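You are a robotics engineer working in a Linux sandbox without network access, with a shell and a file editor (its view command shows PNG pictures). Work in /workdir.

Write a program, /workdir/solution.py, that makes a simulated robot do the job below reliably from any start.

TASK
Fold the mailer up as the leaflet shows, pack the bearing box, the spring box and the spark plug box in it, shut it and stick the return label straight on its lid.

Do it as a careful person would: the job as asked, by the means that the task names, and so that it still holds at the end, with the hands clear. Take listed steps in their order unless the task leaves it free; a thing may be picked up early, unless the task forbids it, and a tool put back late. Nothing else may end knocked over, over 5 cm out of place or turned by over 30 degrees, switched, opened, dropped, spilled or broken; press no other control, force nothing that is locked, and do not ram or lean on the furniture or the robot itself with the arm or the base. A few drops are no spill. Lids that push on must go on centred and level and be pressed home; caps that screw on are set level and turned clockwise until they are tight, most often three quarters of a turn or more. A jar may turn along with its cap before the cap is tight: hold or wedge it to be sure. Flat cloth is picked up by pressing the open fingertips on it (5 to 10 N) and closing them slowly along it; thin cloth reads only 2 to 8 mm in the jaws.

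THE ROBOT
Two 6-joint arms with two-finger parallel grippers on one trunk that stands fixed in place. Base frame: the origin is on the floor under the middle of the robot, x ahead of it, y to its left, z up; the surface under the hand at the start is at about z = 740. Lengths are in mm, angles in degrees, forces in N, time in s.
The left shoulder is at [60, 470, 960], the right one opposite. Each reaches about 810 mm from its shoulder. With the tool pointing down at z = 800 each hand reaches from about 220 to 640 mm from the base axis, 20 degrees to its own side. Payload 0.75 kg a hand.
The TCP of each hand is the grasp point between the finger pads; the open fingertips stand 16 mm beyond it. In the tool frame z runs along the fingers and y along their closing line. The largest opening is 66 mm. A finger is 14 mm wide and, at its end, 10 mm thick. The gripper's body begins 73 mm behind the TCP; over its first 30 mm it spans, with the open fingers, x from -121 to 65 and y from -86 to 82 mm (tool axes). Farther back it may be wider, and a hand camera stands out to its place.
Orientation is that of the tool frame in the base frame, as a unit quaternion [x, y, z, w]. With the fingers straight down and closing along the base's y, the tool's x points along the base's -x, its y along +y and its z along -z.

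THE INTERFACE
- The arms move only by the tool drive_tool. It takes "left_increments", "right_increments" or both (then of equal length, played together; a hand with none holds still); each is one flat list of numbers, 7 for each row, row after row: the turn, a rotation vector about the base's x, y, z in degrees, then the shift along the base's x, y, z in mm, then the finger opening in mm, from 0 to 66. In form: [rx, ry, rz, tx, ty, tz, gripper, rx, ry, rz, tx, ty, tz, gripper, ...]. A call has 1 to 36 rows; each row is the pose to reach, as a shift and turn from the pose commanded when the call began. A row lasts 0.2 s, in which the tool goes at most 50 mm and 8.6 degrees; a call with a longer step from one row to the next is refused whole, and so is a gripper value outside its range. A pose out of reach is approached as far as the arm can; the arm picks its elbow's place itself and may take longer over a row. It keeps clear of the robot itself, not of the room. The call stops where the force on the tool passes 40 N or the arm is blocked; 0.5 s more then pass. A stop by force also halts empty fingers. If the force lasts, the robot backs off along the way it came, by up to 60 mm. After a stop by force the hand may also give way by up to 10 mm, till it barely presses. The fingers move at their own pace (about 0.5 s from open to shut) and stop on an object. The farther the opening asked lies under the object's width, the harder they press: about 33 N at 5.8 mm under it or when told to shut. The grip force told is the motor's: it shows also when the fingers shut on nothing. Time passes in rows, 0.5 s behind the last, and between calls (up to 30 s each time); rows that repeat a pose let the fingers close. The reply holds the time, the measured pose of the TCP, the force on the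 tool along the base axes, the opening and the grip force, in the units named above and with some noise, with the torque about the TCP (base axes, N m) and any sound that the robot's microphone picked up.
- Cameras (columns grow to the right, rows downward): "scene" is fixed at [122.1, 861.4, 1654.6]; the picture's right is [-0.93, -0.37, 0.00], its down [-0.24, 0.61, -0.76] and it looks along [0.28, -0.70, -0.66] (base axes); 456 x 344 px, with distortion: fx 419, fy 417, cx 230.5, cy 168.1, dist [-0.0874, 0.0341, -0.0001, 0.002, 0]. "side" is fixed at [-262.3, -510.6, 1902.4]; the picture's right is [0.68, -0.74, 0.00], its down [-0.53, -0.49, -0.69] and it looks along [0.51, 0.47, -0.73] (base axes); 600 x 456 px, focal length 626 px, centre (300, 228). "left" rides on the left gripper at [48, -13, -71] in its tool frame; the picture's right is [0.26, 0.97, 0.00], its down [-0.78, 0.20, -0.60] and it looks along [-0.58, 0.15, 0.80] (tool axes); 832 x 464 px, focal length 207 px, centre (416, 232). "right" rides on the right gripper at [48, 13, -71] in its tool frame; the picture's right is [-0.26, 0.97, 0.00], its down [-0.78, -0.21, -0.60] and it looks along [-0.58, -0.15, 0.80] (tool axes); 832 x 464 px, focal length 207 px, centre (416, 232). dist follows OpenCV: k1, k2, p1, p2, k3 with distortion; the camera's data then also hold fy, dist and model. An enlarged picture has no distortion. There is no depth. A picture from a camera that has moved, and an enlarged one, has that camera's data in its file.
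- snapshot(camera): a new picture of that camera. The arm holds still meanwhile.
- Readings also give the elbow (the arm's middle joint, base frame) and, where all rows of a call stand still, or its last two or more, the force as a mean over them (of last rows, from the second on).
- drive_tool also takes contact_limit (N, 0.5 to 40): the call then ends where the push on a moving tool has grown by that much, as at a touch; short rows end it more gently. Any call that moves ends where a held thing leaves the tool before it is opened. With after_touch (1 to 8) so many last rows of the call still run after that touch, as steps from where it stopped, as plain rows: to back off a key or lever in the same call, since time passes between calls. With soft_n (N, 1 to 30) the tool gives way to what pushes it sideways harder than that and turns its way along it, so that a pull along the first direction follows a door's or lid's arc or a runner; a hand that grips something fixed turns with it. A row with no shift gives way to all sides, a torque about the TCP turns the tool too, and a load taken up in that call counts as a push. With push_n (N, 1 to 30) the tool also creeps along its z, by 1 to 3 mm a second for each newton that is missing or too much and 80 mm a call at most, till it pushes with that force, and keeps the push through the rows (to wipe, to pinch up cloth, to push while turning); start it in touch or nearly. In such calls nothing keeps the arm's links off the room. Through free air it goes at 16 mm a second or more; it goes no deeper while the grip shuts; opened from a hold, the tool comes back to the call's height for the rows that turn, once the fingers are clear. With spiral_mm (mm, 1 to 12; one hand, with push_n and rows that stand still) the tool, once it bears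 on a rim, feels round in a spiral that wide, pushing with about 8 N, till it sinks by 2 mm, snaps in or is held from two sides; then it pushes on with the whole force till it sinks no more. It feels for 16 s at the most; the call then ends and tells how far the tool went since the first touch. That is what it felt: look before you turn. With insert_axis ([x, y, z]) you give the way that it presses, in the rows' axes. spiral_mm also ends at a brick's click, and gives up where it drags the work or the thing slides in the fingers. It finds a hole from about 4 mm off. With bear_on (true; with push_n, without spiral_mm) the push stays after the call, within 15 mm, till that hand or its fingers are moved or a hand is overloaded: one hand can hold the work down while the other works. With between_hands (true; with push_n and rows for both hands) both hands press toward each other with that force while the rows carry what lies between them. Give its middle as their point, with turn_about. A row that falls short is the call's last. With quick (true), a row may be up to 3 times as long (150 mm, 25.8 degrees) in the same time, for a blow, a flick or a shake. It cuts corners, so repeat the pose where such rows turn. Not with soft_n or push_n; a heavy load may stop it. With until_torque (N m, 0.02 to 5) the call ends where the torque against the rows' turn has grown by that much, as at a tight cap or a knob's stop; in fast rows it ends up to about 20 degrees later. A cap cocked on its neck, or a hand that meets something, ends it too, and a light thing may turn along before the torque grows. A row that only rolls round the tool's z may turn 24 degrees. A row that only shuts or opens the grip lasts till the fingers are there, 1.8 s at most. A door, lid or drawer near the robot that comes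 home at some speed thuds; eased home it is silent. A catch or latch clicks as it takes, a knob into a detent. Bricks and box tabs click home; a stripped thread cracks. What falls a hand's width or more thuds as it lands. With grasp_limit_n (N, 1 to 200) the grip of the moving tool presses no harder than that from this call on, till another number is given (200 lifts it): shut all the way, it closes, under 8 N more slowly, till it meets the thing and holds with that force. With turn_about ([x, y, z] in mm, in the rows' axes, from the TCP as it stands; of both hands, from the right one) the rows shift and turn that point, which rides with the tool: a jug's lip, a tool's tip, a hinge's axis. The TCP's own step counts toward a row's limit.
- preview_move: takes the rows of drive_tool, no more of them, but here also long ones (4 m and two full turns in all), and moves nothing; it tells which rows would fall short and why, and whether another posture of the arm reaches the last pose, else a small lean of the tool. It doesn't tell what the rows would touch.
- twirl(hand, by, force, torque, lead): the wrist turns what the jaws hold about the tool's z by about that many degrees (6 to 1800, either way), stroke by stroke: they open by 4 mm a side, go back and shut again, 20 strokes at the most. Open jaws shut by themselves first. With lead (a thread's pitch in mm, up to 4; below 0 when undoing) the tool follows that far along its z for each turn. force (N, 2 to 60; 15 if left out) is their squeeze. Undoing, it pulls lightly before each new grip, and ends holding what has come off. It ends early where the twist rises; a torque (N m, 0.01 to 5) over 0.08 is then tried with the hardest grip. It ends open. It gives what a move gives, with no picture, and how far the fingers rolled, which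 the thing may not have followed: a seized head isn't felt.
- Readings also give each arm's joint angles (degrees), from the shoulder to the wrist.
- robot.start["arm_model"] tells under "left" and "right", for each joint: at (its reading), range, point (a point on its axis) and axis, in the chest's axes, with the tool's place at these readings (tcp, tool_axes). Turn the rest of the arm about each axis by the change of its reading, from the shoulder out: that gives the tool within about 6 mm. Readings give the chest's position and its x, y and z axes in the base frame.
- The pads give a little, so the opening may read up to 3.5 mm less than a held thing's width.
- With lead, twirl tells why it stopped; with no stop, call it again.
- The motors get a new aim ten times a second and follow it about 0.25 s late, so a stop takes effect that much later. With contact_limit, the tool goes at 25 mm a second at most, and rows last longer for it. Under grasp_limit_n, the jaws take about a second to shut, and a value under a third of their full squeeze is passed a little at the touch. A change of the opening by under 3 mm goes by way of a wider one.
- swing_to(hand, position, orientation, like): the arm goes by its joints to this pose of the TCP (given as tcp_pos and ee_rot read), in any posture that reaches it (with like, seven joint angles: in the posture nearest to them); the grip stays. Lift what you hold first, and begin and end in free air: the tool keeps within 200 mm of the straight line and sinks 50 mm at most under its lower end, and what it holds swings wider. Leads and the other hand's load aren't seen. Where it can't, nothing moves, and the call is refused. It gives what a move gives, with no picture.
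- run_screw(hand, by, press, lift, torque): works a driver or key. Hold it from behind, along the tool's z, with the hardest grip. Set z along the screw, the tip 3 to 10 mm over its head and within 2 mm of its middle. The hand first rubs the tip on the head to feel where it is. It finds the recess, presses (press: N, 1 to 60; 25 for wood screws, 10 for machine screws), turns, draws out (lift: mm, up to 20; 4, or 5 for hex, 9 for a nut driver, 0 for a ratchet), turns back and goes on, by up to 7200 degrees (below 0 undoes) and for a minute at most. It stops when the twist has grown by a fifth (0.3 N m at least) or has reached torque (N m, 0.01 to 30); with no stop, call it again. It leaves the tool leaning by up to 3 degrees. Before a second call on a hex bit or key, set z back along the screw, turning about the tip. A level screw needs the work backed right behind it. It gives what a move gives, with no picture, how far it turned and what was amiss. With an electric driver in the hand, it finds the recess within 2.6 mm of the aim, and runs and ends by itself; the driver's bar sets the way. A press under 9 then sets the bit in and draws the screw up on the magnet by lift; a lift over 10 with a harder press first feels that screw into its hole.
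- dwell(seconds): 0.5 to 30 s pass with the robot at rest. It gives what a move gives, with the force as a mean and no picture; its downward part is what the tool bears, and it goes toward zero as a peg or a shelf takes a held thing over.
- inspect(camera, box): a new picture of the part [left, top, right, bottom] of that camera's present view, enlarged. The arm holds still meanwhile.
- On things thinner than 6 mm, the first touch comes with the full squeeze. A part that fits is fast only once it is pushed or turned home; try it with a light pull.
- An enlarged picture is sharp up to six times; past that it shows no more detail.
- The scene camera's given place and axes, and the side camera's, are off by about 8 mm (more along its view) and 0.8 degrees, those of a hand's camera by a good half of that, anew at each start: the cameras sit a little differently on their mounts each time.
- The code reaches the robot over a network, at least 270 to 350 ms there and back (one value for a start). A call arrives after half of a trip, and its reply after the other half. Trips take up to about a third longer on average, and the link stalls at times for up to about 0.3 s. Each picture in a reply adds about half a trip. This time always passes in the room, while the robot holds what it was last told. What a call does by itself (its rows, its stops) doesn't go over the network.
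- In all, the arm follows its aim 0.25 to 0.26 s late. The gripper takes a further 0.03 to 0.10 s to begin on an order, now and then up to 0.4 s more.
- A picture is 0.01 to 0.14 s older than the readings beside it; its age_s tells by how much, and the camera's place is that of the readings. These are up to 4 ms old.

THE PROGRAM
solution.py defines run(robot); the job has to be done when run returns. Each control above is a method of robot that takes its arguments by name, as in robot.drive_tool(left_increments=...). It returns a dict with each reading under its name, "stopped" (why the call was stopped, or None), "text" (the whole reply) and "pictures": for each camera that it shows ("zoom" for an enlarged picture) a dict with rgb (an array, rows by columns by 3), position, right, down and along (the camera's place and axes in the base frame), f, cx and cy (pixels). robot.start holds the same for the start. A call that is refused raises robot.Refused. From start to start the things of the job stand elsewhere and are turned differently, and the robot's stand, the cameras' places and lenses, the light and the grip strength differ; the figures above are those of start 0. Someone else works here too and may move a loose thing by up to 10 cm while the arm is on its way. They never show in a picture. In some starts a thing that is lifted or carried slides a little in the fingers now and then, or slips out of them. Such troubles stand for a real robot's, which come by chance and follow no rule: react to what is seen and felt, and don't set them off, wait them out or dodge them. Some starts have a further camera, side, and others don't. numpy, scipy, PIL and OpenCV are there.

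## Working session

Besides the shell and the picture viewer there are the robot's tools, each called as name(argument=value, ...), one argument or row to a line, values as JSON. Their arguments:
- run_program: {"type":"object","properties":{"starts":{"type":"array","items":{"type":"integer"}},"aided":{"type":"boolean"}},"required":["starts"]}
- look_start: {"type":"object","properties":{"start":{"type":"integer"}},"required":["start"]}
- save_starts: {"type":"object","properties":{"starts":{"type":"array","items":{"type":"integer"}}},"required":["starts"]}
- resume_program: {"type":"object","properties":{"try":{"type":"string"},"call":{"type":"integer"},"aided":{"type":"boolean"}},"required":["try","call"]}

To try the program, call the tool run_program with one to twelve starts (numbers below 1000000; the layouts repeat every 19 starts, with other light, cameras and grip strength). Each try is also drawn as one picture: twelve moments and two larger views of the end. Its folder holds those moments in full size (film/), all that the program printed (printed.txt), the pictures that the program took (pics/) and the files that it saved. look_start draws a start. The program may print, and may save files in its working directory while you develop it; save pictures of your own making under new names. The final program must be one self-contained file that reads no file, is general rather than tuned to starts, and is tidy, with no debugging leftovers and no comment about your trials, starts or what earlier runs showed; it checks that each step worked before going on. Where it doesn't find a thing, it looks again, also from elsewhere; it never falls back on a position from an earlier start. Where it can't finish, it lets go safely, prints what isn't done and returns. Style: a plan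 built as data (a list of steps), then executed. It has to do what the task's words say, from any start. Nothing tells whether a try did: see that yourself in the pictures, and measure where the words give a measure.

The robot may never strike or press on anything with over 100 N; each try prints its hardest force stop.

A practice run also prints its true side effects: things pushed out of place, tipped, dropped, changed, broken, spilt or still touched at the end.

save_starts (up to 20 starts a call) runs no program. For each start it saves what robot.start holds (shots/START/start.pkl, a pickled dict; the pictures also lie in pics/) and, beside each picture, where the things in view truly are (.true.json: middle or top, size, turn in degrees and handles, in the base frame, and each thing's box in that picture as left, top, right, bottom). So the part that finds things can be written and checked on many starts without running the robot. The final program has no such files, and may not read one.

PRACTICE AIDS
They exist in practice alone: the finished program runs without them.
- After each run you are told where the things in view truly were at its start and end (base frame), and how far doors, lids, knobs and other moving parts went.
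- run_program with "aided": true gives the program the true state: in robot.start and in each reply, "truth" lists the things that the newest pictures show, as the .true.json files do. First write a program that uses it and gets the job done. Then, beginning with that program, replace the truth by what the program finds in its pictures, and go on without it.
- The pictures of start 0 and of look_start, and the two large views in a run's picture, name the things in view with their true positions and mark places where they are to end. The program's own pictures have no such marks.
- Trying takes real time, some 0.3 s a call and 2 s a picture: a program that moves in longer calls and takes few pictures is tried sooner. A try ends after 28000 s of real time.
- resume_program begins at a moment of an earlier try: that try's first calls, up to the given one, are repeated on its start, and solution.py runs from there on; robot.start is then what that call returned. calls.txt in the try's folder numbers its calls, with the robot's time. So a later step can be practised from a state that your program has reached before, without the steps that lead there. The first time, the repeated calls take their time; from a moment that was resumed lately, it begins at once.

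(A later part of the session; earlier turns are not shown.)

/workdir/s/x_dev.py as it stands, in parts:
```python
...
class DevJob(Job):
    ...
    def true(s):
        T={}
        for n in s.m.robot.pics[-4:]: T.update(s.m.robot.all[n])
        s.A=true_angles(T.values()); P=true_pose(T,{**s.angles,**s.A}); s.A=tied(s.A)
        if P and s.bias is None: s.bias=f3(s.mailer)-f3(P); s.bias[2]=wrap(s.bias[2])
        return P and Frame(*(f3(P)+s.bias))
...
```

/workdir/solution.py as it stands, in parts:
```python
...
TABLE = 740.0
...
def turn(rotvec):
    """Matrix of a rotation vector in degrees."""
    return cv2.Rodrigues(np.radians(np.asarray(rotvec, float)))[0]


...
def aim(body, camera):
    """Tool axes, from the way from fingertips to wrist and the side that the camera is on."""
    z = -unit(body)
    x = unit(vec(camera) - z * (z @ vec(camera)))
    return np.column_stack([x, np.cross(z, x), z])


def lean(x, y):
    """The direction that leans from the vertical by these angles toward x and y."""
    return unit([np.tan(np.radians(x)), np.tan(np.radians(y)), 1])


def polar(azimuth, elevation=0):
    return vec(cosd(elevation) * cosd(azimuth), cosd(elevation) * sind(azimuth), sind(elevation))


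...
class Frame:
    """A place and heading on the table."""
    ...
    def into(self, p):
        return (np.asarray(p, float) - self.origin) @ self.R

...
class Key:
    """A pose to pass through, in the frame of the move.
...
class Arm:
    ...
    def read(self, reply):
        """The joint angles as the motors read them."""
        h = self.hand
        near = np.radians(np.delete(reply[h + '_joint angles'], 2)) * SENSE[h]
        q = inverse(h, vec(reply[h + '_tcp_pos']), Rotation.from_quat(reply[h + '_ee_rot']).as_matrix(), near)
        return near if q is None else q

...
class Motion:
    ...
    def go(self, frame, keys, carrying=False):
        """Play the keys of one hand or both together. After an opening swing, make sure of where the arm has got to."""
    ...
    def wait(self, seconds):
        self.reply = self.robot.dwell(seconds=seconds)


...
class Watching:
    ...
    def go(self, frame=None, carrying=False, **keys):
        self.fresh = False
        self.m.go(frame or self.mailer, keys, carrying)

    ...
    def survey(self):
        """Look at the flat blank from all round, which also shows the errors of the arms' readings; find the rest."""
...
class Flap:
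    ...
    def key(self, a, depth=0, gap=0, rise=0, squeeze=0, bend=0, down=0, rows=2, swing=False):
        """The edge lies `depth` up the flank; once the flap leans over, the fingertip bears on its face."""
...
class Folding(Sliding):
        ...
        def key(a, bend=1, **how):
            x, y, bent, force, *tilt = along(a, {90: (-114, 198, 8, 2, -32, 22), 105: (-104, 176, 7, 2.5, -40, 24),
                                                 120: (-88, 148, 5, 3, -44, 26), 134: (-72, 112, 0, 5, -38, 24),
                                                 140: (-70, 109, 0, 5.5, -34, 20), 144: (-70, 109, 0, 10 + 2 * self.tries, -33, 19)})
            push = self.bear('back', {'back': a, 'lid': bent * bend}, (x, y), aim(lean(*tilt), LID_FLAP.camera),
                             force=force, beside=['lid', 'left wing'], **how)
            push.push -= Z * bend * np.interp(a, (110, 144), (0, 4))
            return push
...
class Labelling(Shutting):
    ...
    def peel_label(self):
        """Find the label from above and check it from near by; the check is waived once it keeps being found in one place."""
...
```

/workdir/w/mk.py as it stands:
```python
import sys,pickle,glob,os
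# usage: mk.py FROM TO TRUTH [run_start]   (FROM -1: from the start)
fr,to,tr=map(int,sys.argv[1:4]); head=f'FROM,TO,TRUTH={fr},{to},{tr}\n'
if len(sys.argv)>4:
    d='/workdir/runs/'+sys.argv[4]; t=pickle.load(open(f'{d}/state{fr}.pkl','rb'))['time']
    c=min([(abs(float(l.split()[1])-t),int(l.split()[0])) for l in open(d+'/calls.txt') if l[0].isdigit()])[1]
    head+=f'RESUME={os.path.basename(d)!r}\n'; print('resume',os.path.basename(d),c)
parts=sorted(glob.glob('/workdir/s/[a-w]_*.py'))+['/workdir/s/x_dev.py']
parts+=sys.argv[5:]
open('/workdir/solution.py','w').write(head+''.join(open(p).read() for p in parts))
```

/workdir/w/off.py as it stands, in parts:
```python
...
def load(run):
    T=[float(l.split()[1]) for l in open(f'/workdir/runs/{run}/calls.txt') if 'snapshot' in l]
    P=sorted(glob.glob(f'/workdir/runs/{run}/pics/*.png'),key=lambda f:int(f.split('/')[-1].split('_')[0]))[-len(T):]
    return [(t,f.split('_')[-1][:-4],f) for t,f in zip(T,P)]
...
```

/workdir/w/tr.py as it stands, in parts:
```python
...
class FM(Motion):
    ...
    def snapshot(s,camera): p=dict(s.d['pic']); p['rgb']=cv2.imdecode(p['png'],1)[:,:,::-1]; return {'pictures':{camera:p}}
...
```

```bash
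cd /workdir; sed -n '/^== 35/,$p' runs/070_start30/log.txt | cut -c1-200 | head -50; for k in 120 121 123 124 127 128 129 130 131; do echo "--- $k"; sed -n '/^== 35/,/^== 36/p' runs/077_start$k/log.txt | cut -c1-160 | grep -E ' r\[' | tr '\n' '|' | sed 's/  */ /g' | cut -c1-900; echo; done
```

```text
--- 120
 t2018 r[189,-24,140] e[-1,1,0] F8| t2025 l[-213,-60,246] e[1,1,1] g66 F3 r[216,-48,245] e[0,1,0] g66 F4| t2049 l[-212,-61,243] e[1,0,-2] g66 F7 r[215,-49,251] e[0,-1,0] g66 F6| t2058 l[443,326,1069] e[0,0,-1] g66 F8 r[443,-327,1068] e[0,-1,-1] g66 F9| t2070 r[66,-50,52] e[0,1,1] g66 F3| t2076 r[14,-29,3] e[-2,-2,3] F16| t2081 r[17,-21,90] e[1,1,0] F7| t2087 r[16,-27,46] e[0,0,1] F6| t2132 r[16,-26,46] e[0,1,1] F7| t2153 r[16,-26,13] e[0,0,1] F6| t2161 r[75,-55,106] e[0,0,1] g9 F5|

--- 121
 t1990 r[189,-24,141] e[-1,1,1] F5| t1996 l[-213,-61,246] e[1,0,1] g66 F6 r[216,-49,245] e[-1,0,0] g66 F4| t2013 r[369,-70,877] e[0,0,0] F4| t2019 l[-213,-61,244] e[0,0,-1] g66 F5 r[216,-49,244] e[0,-1,-1] g66 F7| t2027 l[442,326,1069] e[-1,0,0] g66 F9 r[443,-326,1069] e[1,0,-1] g66 F8| t2035 r[67,-51,51] e[0,-1,-1] g66 F3| t2040 r[15,-27,3] e[-1,0,3] F19| t2045 r[15,-22,90] e[-1,0,0] F5| t2052 r[16,-27,46] e[0,0,1] F5| t2095 r[16,-26,46] e[0,1,1] F5| t2104 r[15,-27,45] e[-1,0,0] F3| t2118 r[15,-26,13] e[-1,0,1] F5| t2127 r[75,-54,104] e[0,1,-1] g9 F5|

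--- 123
 t1897 r[188,-23,140] e[-2,2,0] F8| t1904 l[-213,-57,247] e[1,1,2] g66 F5 r[215,-52,244] e[-1,0,-1] g66 F5| t1921 r[429,-43,876] e[-2,1,-1] F4| t1926 l[-213,-56,247] e[1,1,2] g66 F2 r[214,-52,245] e[-2,0,0] g66 F6| t1935 l[443,326,1069] e[0,0,0] g66 F9 r[444,-326,1069] e[1,0,0] g66 F10| t1942 r[66,-49,53] e[0,2,2] g66 F4| t1949 r[15,-26,4] e[-1,1,4] F16| t1954 r[15,-22,90] e[-1,0,0] F9| t1962 r[16,-27,44] e[0,0,-1] F7| t2007 r[17,-25,46] e[1,2,1] F6| t2026 r[15,-27,13] e[-1,-1,1] F6| t2034 r[73,-56,103] e[-2,-1,-2] g10 F5|

--- 124
 t2156 r[188,-23,141] e[-2,2,1] F7| t2162 l[-216,-50,245] e[1,0,0] g66 F5 r[213,-61,245] e[0,0,0] g66 F4| t2184 l[-216,-49,244] e[0,0,-1] g66 F7 r[214,-62,244] e[1,-2,-1] g66 F5| t2193 l[444,327,1069] e[1,1,0] g66 F10 r[443,-327,1069] e[0,-1,0] g66 F9| t2201 r[64,-56,53] e[0,-1,1] g66 F3| t2207 r[14,-26,6] e[-2,1,6] F12| t2212 r[15,-23,90] e[-1,-1,0] F8| t2219 r[15,-27,45] e[-1,0,0] F7| t2264 r[16,-27,44] e[0,0,-1] F6| t2284 r[16,-26,12] e[0,0,0] F6| t2293 r[73,-60,105] e[1,0,0] g10 F5|

--- 127
 t1961 r[189,-24,139] e[-1,1,-1] F8| t1967 l[-212,-63,246] e[1,0,1] g66 F6 r[216,-48,244] e[-1,0,-1] g66 F5| t1988 l[-212,-63,244] e[1,0,-1] g66 F6 r[215,-46,250] e[-2,1,5] g66 F1| t1997 l[442,327,1070] e[0,1,0] g66 F8 r[443,-326,1070] e[0,0,1] g66 F10| t2008 r[67,-50,54] e[0,0,3] g66 F3| t2014 r[15,-28,3] e[-1,-1,3] F15| t2019 r[15,-22,89] e[-1,0,-1] F8| t2025 r[16,-27,46] e[0,0,1] F7| t2068 r[17,-26,47] e[1,1,2] F7| t2078 r[16,-26,45] e[0,1,0] F7| t2094 r[16,-25,13] e[0,1,1] F7| t2103 r[76,-55,104] e[0,0,-1] g10 F6|

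--- 128
 t2033 r[190,-25,140] e[0,0,0] F7| t2039 l[-214,-56,245] e[1,0,0] g66 F5 r[215,-54,245] e[0,0,0] g66 F5| t2054 r[368,9,877] e[-1,1,0] F4| t2060 l[-214,-58,244] e[0,-1,-1] g66 F5 r[215,-53,245] e[-1,1,0] g66 F7| t2068 l[442,326,1070] e[-1,0,1] g66 F9 r[444,-327,1068] e[1,-1,-1] g66 F10| t2076 r[67,-50,51] e[0,0,0] g66 F3| t2082 r[16,-26,3] e[0,1,3] F14| t2087 r[15,-23,92] e[-1,-1,2] F9| t2094 r[16,-29,45] e[0,-2,0] F6| t2140 r[17,-26,47] e[1,1,2] F6| t2150 r[16,-27,44] e[0,0,-1] F6| t2165 r[15,-27,11] e[-1,-1,-1] F6| t2174 r[75,-55,104] e[0,-1,-1] g10 F4|

--- 129
 t1960 r[189,-26,140] e[-1,-1,0] F7| t1966 l[-219,-31,246] e[1,1,1] g66 F6 r[208,-79,243] e[0,-1,-2] g66 F6| t1989 l[-219,-31,245] e[1,0,0] g66 F6 r[207,-80,245] e[0,-2,0] g66 F1| t1998 l[444,325,1069] e[1,-1,0] g66 F9 r[443,-326,1071] e[0,0,1] g66 F8| t2009 r[63,-59,52] e[1,0,0] g66 F3| t2015 r[14,-27,5] e[-2,0,5] F13| t2020 r[17,-22,89] e[1,0,-1] F8| t2026 r[16,-28,46] e[0,-1,1] F6| t2071 r[16,-28,47] e[0,-1,2] F6| t2080 r[15,-27,46] e[-1,0,1] F5| t2095 r[16,-25,14] e[0,1,2] F6| t2104 r[68,-65,104] e[-1,0,-1] g10 F6|

--- 130
 t2043 r[190,-26,140] e[0,-1,0] F7| t2050 l[-214,-57,246] e[0,1,1] g66 F5 r[215,-51,243] e[-1,1,-2] g66 F4| t2066 r[371,-59,876] e[-1,0,-1] F4| t2072 l[-215,-59,243] e[-1,-1,-2] g66 F6 r[215,-52,243] e[-1,0,-2] g65 F7| t2080 l[442,326,1069] e[-1,0,-1] g66 F10 r[445,-327,1070] e[2,-1,0] g65 F7| t2088 r[68,-51,51] e[1,0,-1] g65 F3| t2094 r[15,-28,4] e[-1,-1,4] F15| t2099 r[16,-23,90] e[0,-1,0] F7| t2107 r[15,-30,46] e[-1,-3,1] F7| t2151 r[18,-27,47] e[2,0,2] F5| t2168 r[16,-27,13] e[0,-1,1] F7| t2177 r[73,-55,104] e[-2,0,-1] g10 F6|

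--- 131
 t1908 r[189,-23,139] e[-1,2,-1] F7| t1915 l[-205,-81,246] e[1,1,1] g66 F4 r[220,-28,243] e[0,0,-2] g66 F5| t1931 r[395,9,875] e[-1,2,-2] F5| t1936 l[-206,-82,244] e[0,-1,-1] g66 F5 r[219,-27,245] e[-1,1,0] g66 F6| t1945 l[443,326,1069] e[0,0,0] g66 F9 r[443,-327,1070] e[0,-1,0] g66 F10| t1956 r[70,-39,53] e[0,2,2] g66 F4| t1962 r[14,-28,2] e[-2,-1,2] F10| t1966 r[16,-22,89] e[0,0,-1] F9| t1973 r[16,-27,45] e[0,0,0] F7| t2018 r[16,-25,46] e[0,2,1] F7| t2028 r[16,-27,45] e[0,0,0] F6| t2044 r[16,-27,13] e[0,-1,1] F7| t2053 r[78,-44,103] e[-1,0,-2] g10 F4|
```

```bash
cd /workdir; grep -n '^== ' runs/070_start30/log.txt | tail -4; sed -n '/stick the label on/,$p' runs/070_start30/log.txt | cut -c1-170 | head -40; cat runs/078_start125/printed.txt | tail -8; cat runs/078_start125/log.txt | tail; cat runs/078_start30/log.txt | tail -6;  sed -n 1,140p s/a_geo.py
```

```text
298:== 31 t1571 crease the tuck
312:== 32 t1651 shut the lid
321:== 33 t1706 stick the label on
348:== 34 t1804 press the label down
== 33 t1706 stick the label on
        t1712 r[188,-25,139] e[-2,0,-1] F6
        t1719 l[-214,-54,246] e[1,0,1] g66 F5 r[215,-56,245] e[0,0,0] g66 F4
    look[143, 144]  [364.2  19.9 -89.8] front=93 back=87 lid=97 tuck=89 lo=90 li=90 lfe=90 lbe=90 lw=92 ro=90 ri=90 rfe=90 rbe=90 rw=95  ERR [-0.9 -0.7 -0.3] 
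    label 144 None [454.0, -435.0, 815.0] -50.0 0 place [364.3  -0.1 -89.8]
        t1727 l[442,326,1069] e[-1,0,0] g66 F10 r[443,-327,1069] e[0,-1,0] g66 F9
        t1735 r[66,-51,53] e[-1,0,1] g66 F1
    label 147 [ 1.5 -1.8  0.2] [454.0, -435.0, 815.0] -50.0 0 place [ 452.5 -437.   -50.2]
        t1740 r[17,-27,3] e[1,0,3] F14
        t1745 r[15,-22,91] e[-1,0,1] F7
      t1750 stopped in row 19 (right hand): the held thing left the tool; the commanded pose is now the measured one
        t1752 r[286,149,59] e[0,0,0] F2
        t1756 l[-214,-53,246] e[1,2,1] g66 F7
        t1763 l[-194,-128,275] e[2,1,0] g66 F7
    look[148, 149]  [364.9  18.9 -89.8] front=92 back=88 lid=97 tuck=89 lo=90 li=90 lfe=90 lbe=90 lw=92 ro=90 ri=90 rfe=90 rbe=90 rw=95  ERR [-0.2 -1.7 -0.3] 
    label 149 None [539.0, -287.0, 846.0] -86.0 70 place [365.   -1.1 -89.8]
        t1770 r[17,-29,47] e[1,-2,2] F5
        t1776 l[351,25,944] e[-1,1,0] g66 F9
    label 150 [ 1.7 -4.4  2.5] [362.0, -1.0, 833.0] -86.0 31 place [365.   -1.1 -89.8]
        t1780 r[16,-28,45] e[0,-1,0] F6
        t1781 l[353,24,944] e[1,0,1] g66 F6
    label 151 [ 0.8  1.2 -1.5] [367.0, 1.0, 832.0] -88.0 31 place [365.   -1.1 -89.8]
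        t1792 l[-58,11,71] e[2,1,1] F6
        t1795 r[15,-26,13] e[-1,0,1] F4
        t1798 l[1,22,6] e[1,0,4] F19
        t1801 r[42,-39,15] e[-1,0,-4] g10 F20
        t1804 r[49,-42,93] e[-1,1,-1] g10 F7 l[-58,9,59] e[2,-1,-1] F8
== 34 t1804 press the label down
        t1811 l[-215,-55,245] e[0,-1,0] g66 F6 r[214,-56,245] e[-1,0,0] g66 F4
    look[152, 153]  [318.5 -11.9 -84.7] front=92 back=89 lid=94 tuck=89 lo=90 li=90 lfe=90 lbe=90 lw=92 ro=90 ri=90 rfe=90 rbe=90 rw=95  ERR [-0.8 -0.1 -0.2] lid=8
        t1824 l[306,-5,944] e[-1,1,0] g66 F8
    label 154 None [346.0, -158.0, 974.0] 149.0 101 place [320.3 -31.8 -84.7]
        t1835 l[-217,-35,244] e[2,0,-1] g66 F8 r[209,-75,243] e[0,0,-2] g66 F4
    look[155, 156]  [318.5 -12.  -84.5] front=94 back=89 lid=94 tuck=89 lo=90 li=90 lfe=90 lbe=90 lw=92 ro=90 ri=90 rfe=90 rbe=90 rw=95  ERR [-0.8 -0.2  0.1] 
        t1848 l[307,-5,944] e[-1,1,0] g66 F9
    label 157 None [298.0, -191.0, 968.0] 147.0 100 place [320.4 -31.9 -84.5]
FAILED the label is not on the lid
        t1856 l[442,324,1069] e[-1,-2,0] g66 F9 r[443,-326,1069] e[1,0,0] g66 F8
    self.m.go(frame or self.mailer, keys, carrying)
    ~~~~~~~~~^^^^^^^^^^^^^^^^^^^^^^^^^^^^^^^^^^^^^^
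  File "solution.py", line 467, in go
    routes, self.heard = {h: self.arms[h].route(frame, k) for h, k in keys.items()}, ''
                             ~~~~~~~~~~~~~~~~~~^^^^^^^^^^
  File "solution.py", line 384, in route
    raise Failed(f'the {h} hand cannot reach {np.round(p1)}')
<run_path>.Failed: the left hand cannot reach [ 383. -158.  853.]
hits [93 95 88 96 87 91 92 92 90 95 90 92 90 91 91 94 88 91 89 90]
    box [18, 19] bearing box [330.1 275.2  17.1] 0.4 [-1. -4.] -1 z [740.0, 759.0] tilt 0
    box [18, 19] spring box [351.7 369.  109.5] 0.34 [-0. -3.] -1 z [740.0, 758.0] tilt 0
    box [18, 19] spark plug box [442.5 225.9 161.9] 0.45 [-2. -2.] 1 z [740.0, 762.0] tilt 0
        t93 l[442,326,1070] e[-1,0,0] g66 F9 r[443,-327,1069] e[0,-1,0] g66 F9
        t101 r[67,-50,51] e[0,1,0] g66 F2
    label 22 [ 1.9 -1.5  0.4] [454.0, -435.0, 815.0] -50.0 0 place [ 452.5 -436.1  -50.3]
        t106 r[17,-26,2] e[1,1,2] F11
        t111 r[16,-21,91] e[0,1,1] F7
        t137 r[244,73,167] e[0,0,5] F3 l[-545,72,326] e[-1,2,0] g66 F1
        t92 l[442,326,1069] e[-1,0,0] g66 F9 r[442,-326,1069] e[-1,0,-1] g66 F9
        t100 r[67,-51,53] e[0,0,2] g66 F2
    label 22 [ 1.4 -1.8  0.4] [454.0, -435.0, 815.0] -50.0 0 place [ 452.6 -436.9  -50.4]
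        t105 r[17,-27,2] e[1,0,2] F10
        t110 r[16,-23,91] e[0,-1,1] F6
        t136 r[245,72,168] e[1,-1,6] F4 l[-547,72,325] e[-2,2,-2] g66 F2
import copy
import functools
import itertools
import re

import cv2
import numpy as np
from scipy.optimize import least_squares
from scipy.spatial import ConvexHull
from scipy.spatial.distance import cdist
from scipy.spatial.transform import Rotation

HANDS = ('left', 'right')
TABLE = 740.0
X, Y, Z = np.eye(3)


class Failed(Exception):
    """A step did not come off."""


# ---------------------------------------------------------------- geometry

def vec(*a):
    return np.array(a, float).ravel()


def unit(v):
    v = np.asarray(v, float)
    return v / np.linalg.norm(v)


def sind(a):
    return np.sin(np.radians(a))


def cosd(a):
    return np.cos(np.radians(a))


def wrap(a, period=360):
    return (a + period / 2) % period - period / 2


def turn(rotvec):
    """Matrix of a rotation vector in degrees."""
    return cv2.Rodrigues(np.radians(np.asarray(rotvec, float)))[0]


def rotvec(R):
    return np.degrees(Rotation.from_matrix(R).as_rotvec())


def aim(body, camera):
    """Tool axes, from the way from fingertips to wrist and the side that the camera is on."""
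    z = -unit(body)
    x = unit(vec(camera) - z * (z @ vec(camera)))
    return np.column_stack([x, np.cross(z, x), z])


def lean(x, y):
    """The direction that leans from the vertical by these angles toward x and y."""
    return unit([np.tan(np.radians(x)), np.tan(np.radians(y)), 1])


def polar(azimuth, elevation=0):
    return vec(cosd(elevation) * cosd(azimuth), cosd(elevation) * sind(azimuth), sind(elevation))


def slant(azimuth, elevation, roll, side=1):
    """Tool axes with the wrist that way from the fingertips and the camera below, or their mirror image."""
    return aim(polar(azimuth, elevation) * (side, 1, 1), -Z) @ turn(Z * roll * side)


class Frame:
    """A place and heading on the table."""

    def __init__(self, x=0, y=0, yaw=0, z=TABLE):
        self.origin, self.yaw, self.R = vec(x, y, z), yaw, turn(Z * yaw)

    def out(self, p):
        return self.origin + np.asarray(p, float) @ self.R.T

    def into(self, p):
        return (np.asarray(p, float) - self.origin) @ self.R

    def moved(self, x=0, y=0, yaw=0, z=0):
        """The frame that lies at this place and heading in this one."""
        x, y, z = self.out((x, y, z))
        return Frame(x, y, self.yaw + yaw, z)

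    def near(self, other, shift, spin):
        return np.linalg.norm(self.origin - other.origin) < shift and abs(wrap(self.yaw - other.yaw)) < spin


WORLD = Frame(z=0)


# ---------------------------------------------------------------- the arms

TIP, FINGER, FLANK = 16.0, 9.0, 0.27
SHOULDER = {'left': vec(60, 470, 960), 'right': vec(60, -470, 960)}
SENSE = {'left': vec(-1, 1, 1, -1, 1, -1), 'right': np.ones(6)}
UPPER_ARM, FOREARM, HAND = vec(59.55, 0, 300), 300.0, 199.8
Q_MIN = np.radians([-175, -104, 2, -175, -105, -175])
Q_MAX = np.radians([175, 70, 178, 175, 126, 175])
STIFFNESS = vec(180, 260, 500, 70, 280, 10)


def about_y(a):
    c, s = np.cos(a), np.sin(a)
    return np.array([[c, 0, s], [0, 1, 0], [-s, 0, c]])


def about_z(a):
    c, s = np.cos(a), np.sin(a)
    return np.array([[c, -s, 0], [s, c, 0], [0, 0, 1]])


def chain(hand, q):
    """TCP, tool axes, and a point and the direction of each joint's axis."""
    R0 = about_z(q[0])
    R1 = R0 @ about_y(q[1])
    R2 = R1 @ about_y(q[2])
    R3 = R2 @ about_z(q[3])
    R4 = R3 @ about_y(q[4])
    R = R4 @ about_z(q[5])
    shoulder = SHOULDER[hand]
    elbow = shoulder + R1 @ UPPER_ARM
    wrist = elbow + R2[:, 2] * FOREARM
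    points = np.array([shoulder, shoulder, elbow, wrist, wrist, wrist])
    axes = np.array([Z, R0[:, 1], R0[:, 1], R2[:, 2], R3[:, 1], R4[:, 2]])
    return wrist + R[:, 2] * HAND, R, points, axes


def forward(hand, q):
    return chain(hand, q)[:2]


def postures(hand, p, R):
```

```bash
cd /workdir; cat s/c_watch.py
```

```text
# ---------------------------------------------------------------- keeping track of things

BOXES = {'bearing box': (54, 54, 19), 'spring box': (75, 46, 18), 'spark plug box': (88, 24, 22)}
LABEL, FEEDER_TOP = rectangle(70, 80), 75.0
FEEDER = [block((-61, 61), (-19, 103), (-FEEDER_TOP, 0)), block((-35, 35), (-41, 0), (-FEEDER_TOP, 0))]
LEAFLET = np.vstack([block((-215, 215), (-3, 195), [0]), block((-215, 215), [132], [268])])
FAR_EYES = [(340, 260, 360, -90), (500, 300, 260, -40), (420, 290, 280, 165), (510, 270, 260, 70)]
NEAR_EYES = [(265, 30, 290, -95), (250, 30, 285, 136), (290, 135, 320, 20), (260, 75, 305, -40)]


def box_body(name):
    length, width, height = BOXES[name]
    return block((-length / 2, length / 2), (-width / 2, width / 2), (0, height))


def gaze(hand, x, y, height, roll, target=(375, 0)):
    """Put the camera here and point it at a spot on the table; y counts toward the hand's own side."""
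    out = -SIDE[hand]
    eye = vec(x, out * y, TABLE + height)
    R = aim(eye - (target[0], out * target[1], TABLE), polar(out * roll)) @ turn(Y * 14)
    return Key(eye - R @ vec(48, -out * 13, -87), R, 66, swing=True)


class Watching:
    """What is known of the things on the table, and how it is brought up to date.

    Poses on the mailer are in its frame: x to its right, y toward the lid, z up from the table.
    """

    def __init__(self, motion):
        self.m, self.errors = motion, None
        self.mailer = self.label = self.leaflet = None
        self.angles, self.boxes, self.views = dict.fromkeys(HINGES, 0.0), {}, []
        self.held, self.fresh, self.locked, self.loads, self.tries = None, False, {}, {}, 0

    def go(self, frame=None, carrying=False, **keys):
        self.fresh = False
        self.m.go(frame or self.mailer, keys, carrying)

    def where(self, hand):
        p, R = self.m.arms[hand].tips()
        return self.mailer.into(p), self.mailer.R.T @ R

    def feeder(self):
        return [self.label.out(part) for part in FEEDER] if self.label else []

    def shoot(self, *hands):
        self.m.wait(0.5)
        shots = [Shot(self.m, hand, self.feeder()) for hand in hands]
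        return [shot.corrected(self.errors[shot.hand]) for shot in shots] if self.errors else shots

    def shoot_from(self, **eyes):
        self.go(WORLD, **{hand: [gaze(hand, *eye)] for hand, eye in eyes.items()})
        return self.shoot(*eyes)

    def overview(self):
        """Both cameras high over their halves of the table; from elsewhere at each new try."""
        eye = 400 + self.tries % 2 * 50, 330 - self.tries % 3 * 50, 420, 180, (480, 250)
        return self.shoot_from(left=eye, right=eye)

    def survey(self):
        """Look at the flat blank from all round, which also shows the errors of the arms' readings; find the rest."""
        self.errors = None
        for hand in HANDS:
            self.m.settle(hand)
        shots = self.overview()
        for left, right in [*zip(FAR_EYES, NEAR_EYES), *zip(NEAR_EYES[::-1], FAR_EYES[::-1]), (FAR_EYES[0],) * 2]:
            shots += self.shoot_from(left=left, right=right)
        self.mailer, self.errors = calibrate(shots)
        for hand, arm in self.m.arms.items():
            arm.offset = np.radians(self.errors[hand][:6])
            self.m.settle(hand)
        views = [shot.corrected(self.errors[shot.hand]) for shot in shots]
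        self.leaflet, score = search(views, 'paper', TABLE, [rectangle(420, 16) + Y * 8], [rectangle(480, 40) - Y * 4],
                                     ((520, 900), (-250, 350)), range(-112, -67, 2))
        if score < 0.4:
            raise Failed('the leaflet is not to be seen')
        self.find_label(views)
        for name in BOXES:
            self.find_box(name, views)

    def find_label(self, views):
        place, score = search(views, 'paper', TABLE + FEEDER_TOP, [LABEL], [grown(LABEL, 20)],
                              ((230, 760), (-600, -150)), range(-156, -22, 4))
        if score < 0.35:
            raise Failed('the label is not to be seen')
        self.label = measure(views, 'paper', LABEL, place.moved(z=FEEDER_TOP))[0]

    def find_box(self, name, views):
        length, width, height = BOXES[name]
        outline = rectangle(length, width)
        place, score = search(views, name, TABLE + height * 0.8, [outline], [grown(outline, 20)],
                              ((170, 850), (-450, 700)), range(0, 180, 6))
        if score < 0.3:
            raise Failed(f'the {name} is not to be seen')
        self.boxes[name], seen = measure(views, name, box_body(name), place)
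        return seen

    def room(self, hand, p, R, opening=0, others=()):
        """How far a hand with its fingertips at p is from the limits of its joints and from what stands about."""
        reach = leeway(inverse(hand, p - R[:, 2] * TIP, R))
        about = [self.leaflet.out(LEAFLET), *self.feeder(), PLATFORM + (10, 0, 10), *others]
        return reach if reach < 0 else min(reach, distance(p + gripper_points(opening) @ R.T, about))

    def parked(self, hand, aslant=False):
        """Clear of the mailer, with the camera on it from the side or from a front corner."""
        s, square = SIDE[hand], turn(Z * (-90 - self.mailer.yaw))
        p, tilt, camera = ((195, -130, 275), (23, -25), -40) if aslant else ((215, -55, 245), (24, -8), 11)
        return Key(square @ (vec(p) * (s, 1, 1)), square @ aim(lean(*tilt) * (s, 1, 1), polar(camera) * (s, 1, 1)), 66, swing=True)

    def free_hands(self):
        return [hand for hand in HANDS if hand not in self.loads and not (self.held and self.held[0] == hand)]

    def look(self, bends=None, doubtful=()):
        """Park the free hands and see where the mailer is and how it is folded; see `follow`."""
        hands, self.views = self.free_hands(), []
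        for aslant in (False, True):
            self.go(**{hand: [self.parked(hand, aslant)] for hand in hands})
            self.views += self.shoot(*hands)
            if (aslant or not bends and len(hands) > 1) and self.track(bends or {}, doubtful):
                self.fresh = True
                return
        raise Failed('the mailer is not clearly seen')

    def track(self, bends, doubtful):
        shape, seen = follow(self.views, Shape(self.mailer, self.angles), bends, doubtful)
        if seen > 0.55:
            self.mailer, self.angles = shape.place, {**shape.angles, **self.locked}
        return seen > 0.55

    def check_mailer(self, views):
        """Make sure that the mailer still lies where it did; where these pictures leave a doubt, look for it."""
        before = self.mailer
        shape, seen = follow(views, Shape(before, self.angles), {}, ())
        if seen < 0.55 or not shape.place.near(before, 8, 3):
            self.look()
            if not self.mailer.near(before, 8, 3):
                raise Failed('the mailer has moved')
```

```bash
cd /workdir; python3 - <<'E'
import json,glob
f=glob.glob('shots/11/**/*scene*.true.json',recursive=True)[0]
for t in json.load(open(f)) if isinstance(json.load(open(f)),list) else json.load(open(f))['things']:
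    print(t['name'],t.get('centre'),t.get('yaw'),t.get('size'))
E
ls shots/11 shots/11/pics
```

```text
mailer [246.0, -76.0, 741.0] -119.0 [206.0, 113.0, 3.0]
bearing box [331.0, 279.0, 749.0] 108.0 [54.0, 54.0, 19.0]
mailer inside None -119.0 [162.0, 86.0]
spring box [352.0, 372.0, 749.0] -70.0 [75.0, 46.0, 18.0]
spark plug box [444.0, 228.0, 751.0] 161.0 [88.0, 24.0, 22.0]
return label [454.0, -435.0, 815.0] -50.0 [70.0, 80.0, 0.0]
mailer back wall [323.0, -119.0, 741.0] None None
mailer lid [398.0, -161.0, 741.0] None None
mailer left back ear [383.0, -9.0, 741.0] None None
mailer left lid wing [455.0, -61.0, 741.0] None None
mailer right back ear [260.0, -227.0, 741.0] None None
mailer left outer wall [312.0, 42.0, 741.0] None None
mailer right lid wing [342.0, -262.0, 741.0] None None
mailer tuck flap [470.0, -201.0, 741.0] None None
mailer left inner wall [346.0, 102.0, 741.0] None None
mailer left wall top [329.0, 73.0, 741.0] None None
shots/11:
pics
start.pkl

shots/11/pics:
000_left.json
000_left.png
000_left.true.json
000_right.json
000_right.png
000_right.true.json
000_scene.json
000_scene.png
000_scene.true.json
000_side.json
000_side.png
000_side.true.json
```

```bash
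cd /workdir; cat > w/glue.py <<'E'

def experiment(j,plan):
    try: experiment2(j,plan)
    except Failed as e: print('FAILED',e)
def experiment2(j,plan):
    global JAW_SLOPE
    j.i=0; j.survey(); j.i=35
    spot=Frame(440,45,-90,TABLE); true=j.mailer; j.mailer=Frame(370,20,-91); j.peel_label(); j.mailer=true; key=j.label_key
    print('grip',j.label_grip)
    j.m.wait(25)
    def pr(tag,snap=False):
        s=''; L=None
        if snap:
            r=j.m.robot.snapshot(camera='right'); T={t['name']:t for t in r['truth']}; L=T.get('return label',{})
            s=f"label {spot.into(L['centre']).round() if L else ''} {L.get('yaw')} {L.get('tilt')}"
        F=spot.R.T@j.m.reply['right_force']
        print(tag,f"F{F.round()}",s); return F,L
    JAW_SLOPE=36.0; z=26
    j.go(spot,True,right=[key((0,0,120),swing=True),key((0,0,z+15)),key((0,0,z),rows=4)],left=[Key((-60, 10, 110), aim(lean(-30, 0), -X), 0, swing=True)]); pr('low',1)
    j.go(spot, left=[Key((-5, 22, 30)), Key((-5, 22, 2), rows=4), Key(push=-Z * 15, rows=4),Key(push=-Z * 15, rows=3)])
    j.go(spot, right=[key((0,0,z+4),10,rows=3),Key(rows=2)]); pr('open',1)
    k=key((0,0,z+4),10); way=polar(j.label_grip[0]-90)
    def pull(R=None,p=k.p):
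        for s in (10,18,26):
            j.go(spot,right=[Key(p+way*s,R,rows=3)]); F,L=pr(s,s==26)
            if F@way<-18: break
        else: s=0
        j.go(spot,right=[Key(p+way*(s or 26)+Z*14,R,rows=4)]); F,L=pr('up',1)
        stuck=s or L.get('tilt',0)>14
        print('stuck' if stuck else 'free'); return stuck
    if not pull(): return
    j.go(spot,right=[Key(k.p,k.R,rows=6)]); j.go(spot,right=[Key(grip=30,rows=4)]); pr('wide',1)
    j.m.robot.inspect(camera='right',box=[316,200,556,400])
    j.go(spot,right=[Key(grip=8,rows=4)])
    JAW_SLOPE=72.0; R=key().R; p=k.p*(1,1,0)+Z*10
    j.go(spot,right=[Key(p,R,rows=12)]); pr('steep',1)
    j.m.robot.inspect(camera='right',box=[316,200,556,400])
    if not pull(R,p): return
    j.go(spot,right=[Key(k.p,k.R,rows=10)]); j.go(spot,right=[Key(k.p,k.R@turn(Z*50),rows=8)]); pr('roll',1)
    pull()
E
python3 w/mk.py -1 99 0; cat w/glue.py >> solution.py; python3 -c "import ast;ast.parse(open('solution.py').read())"
```

```text
(no output)
```

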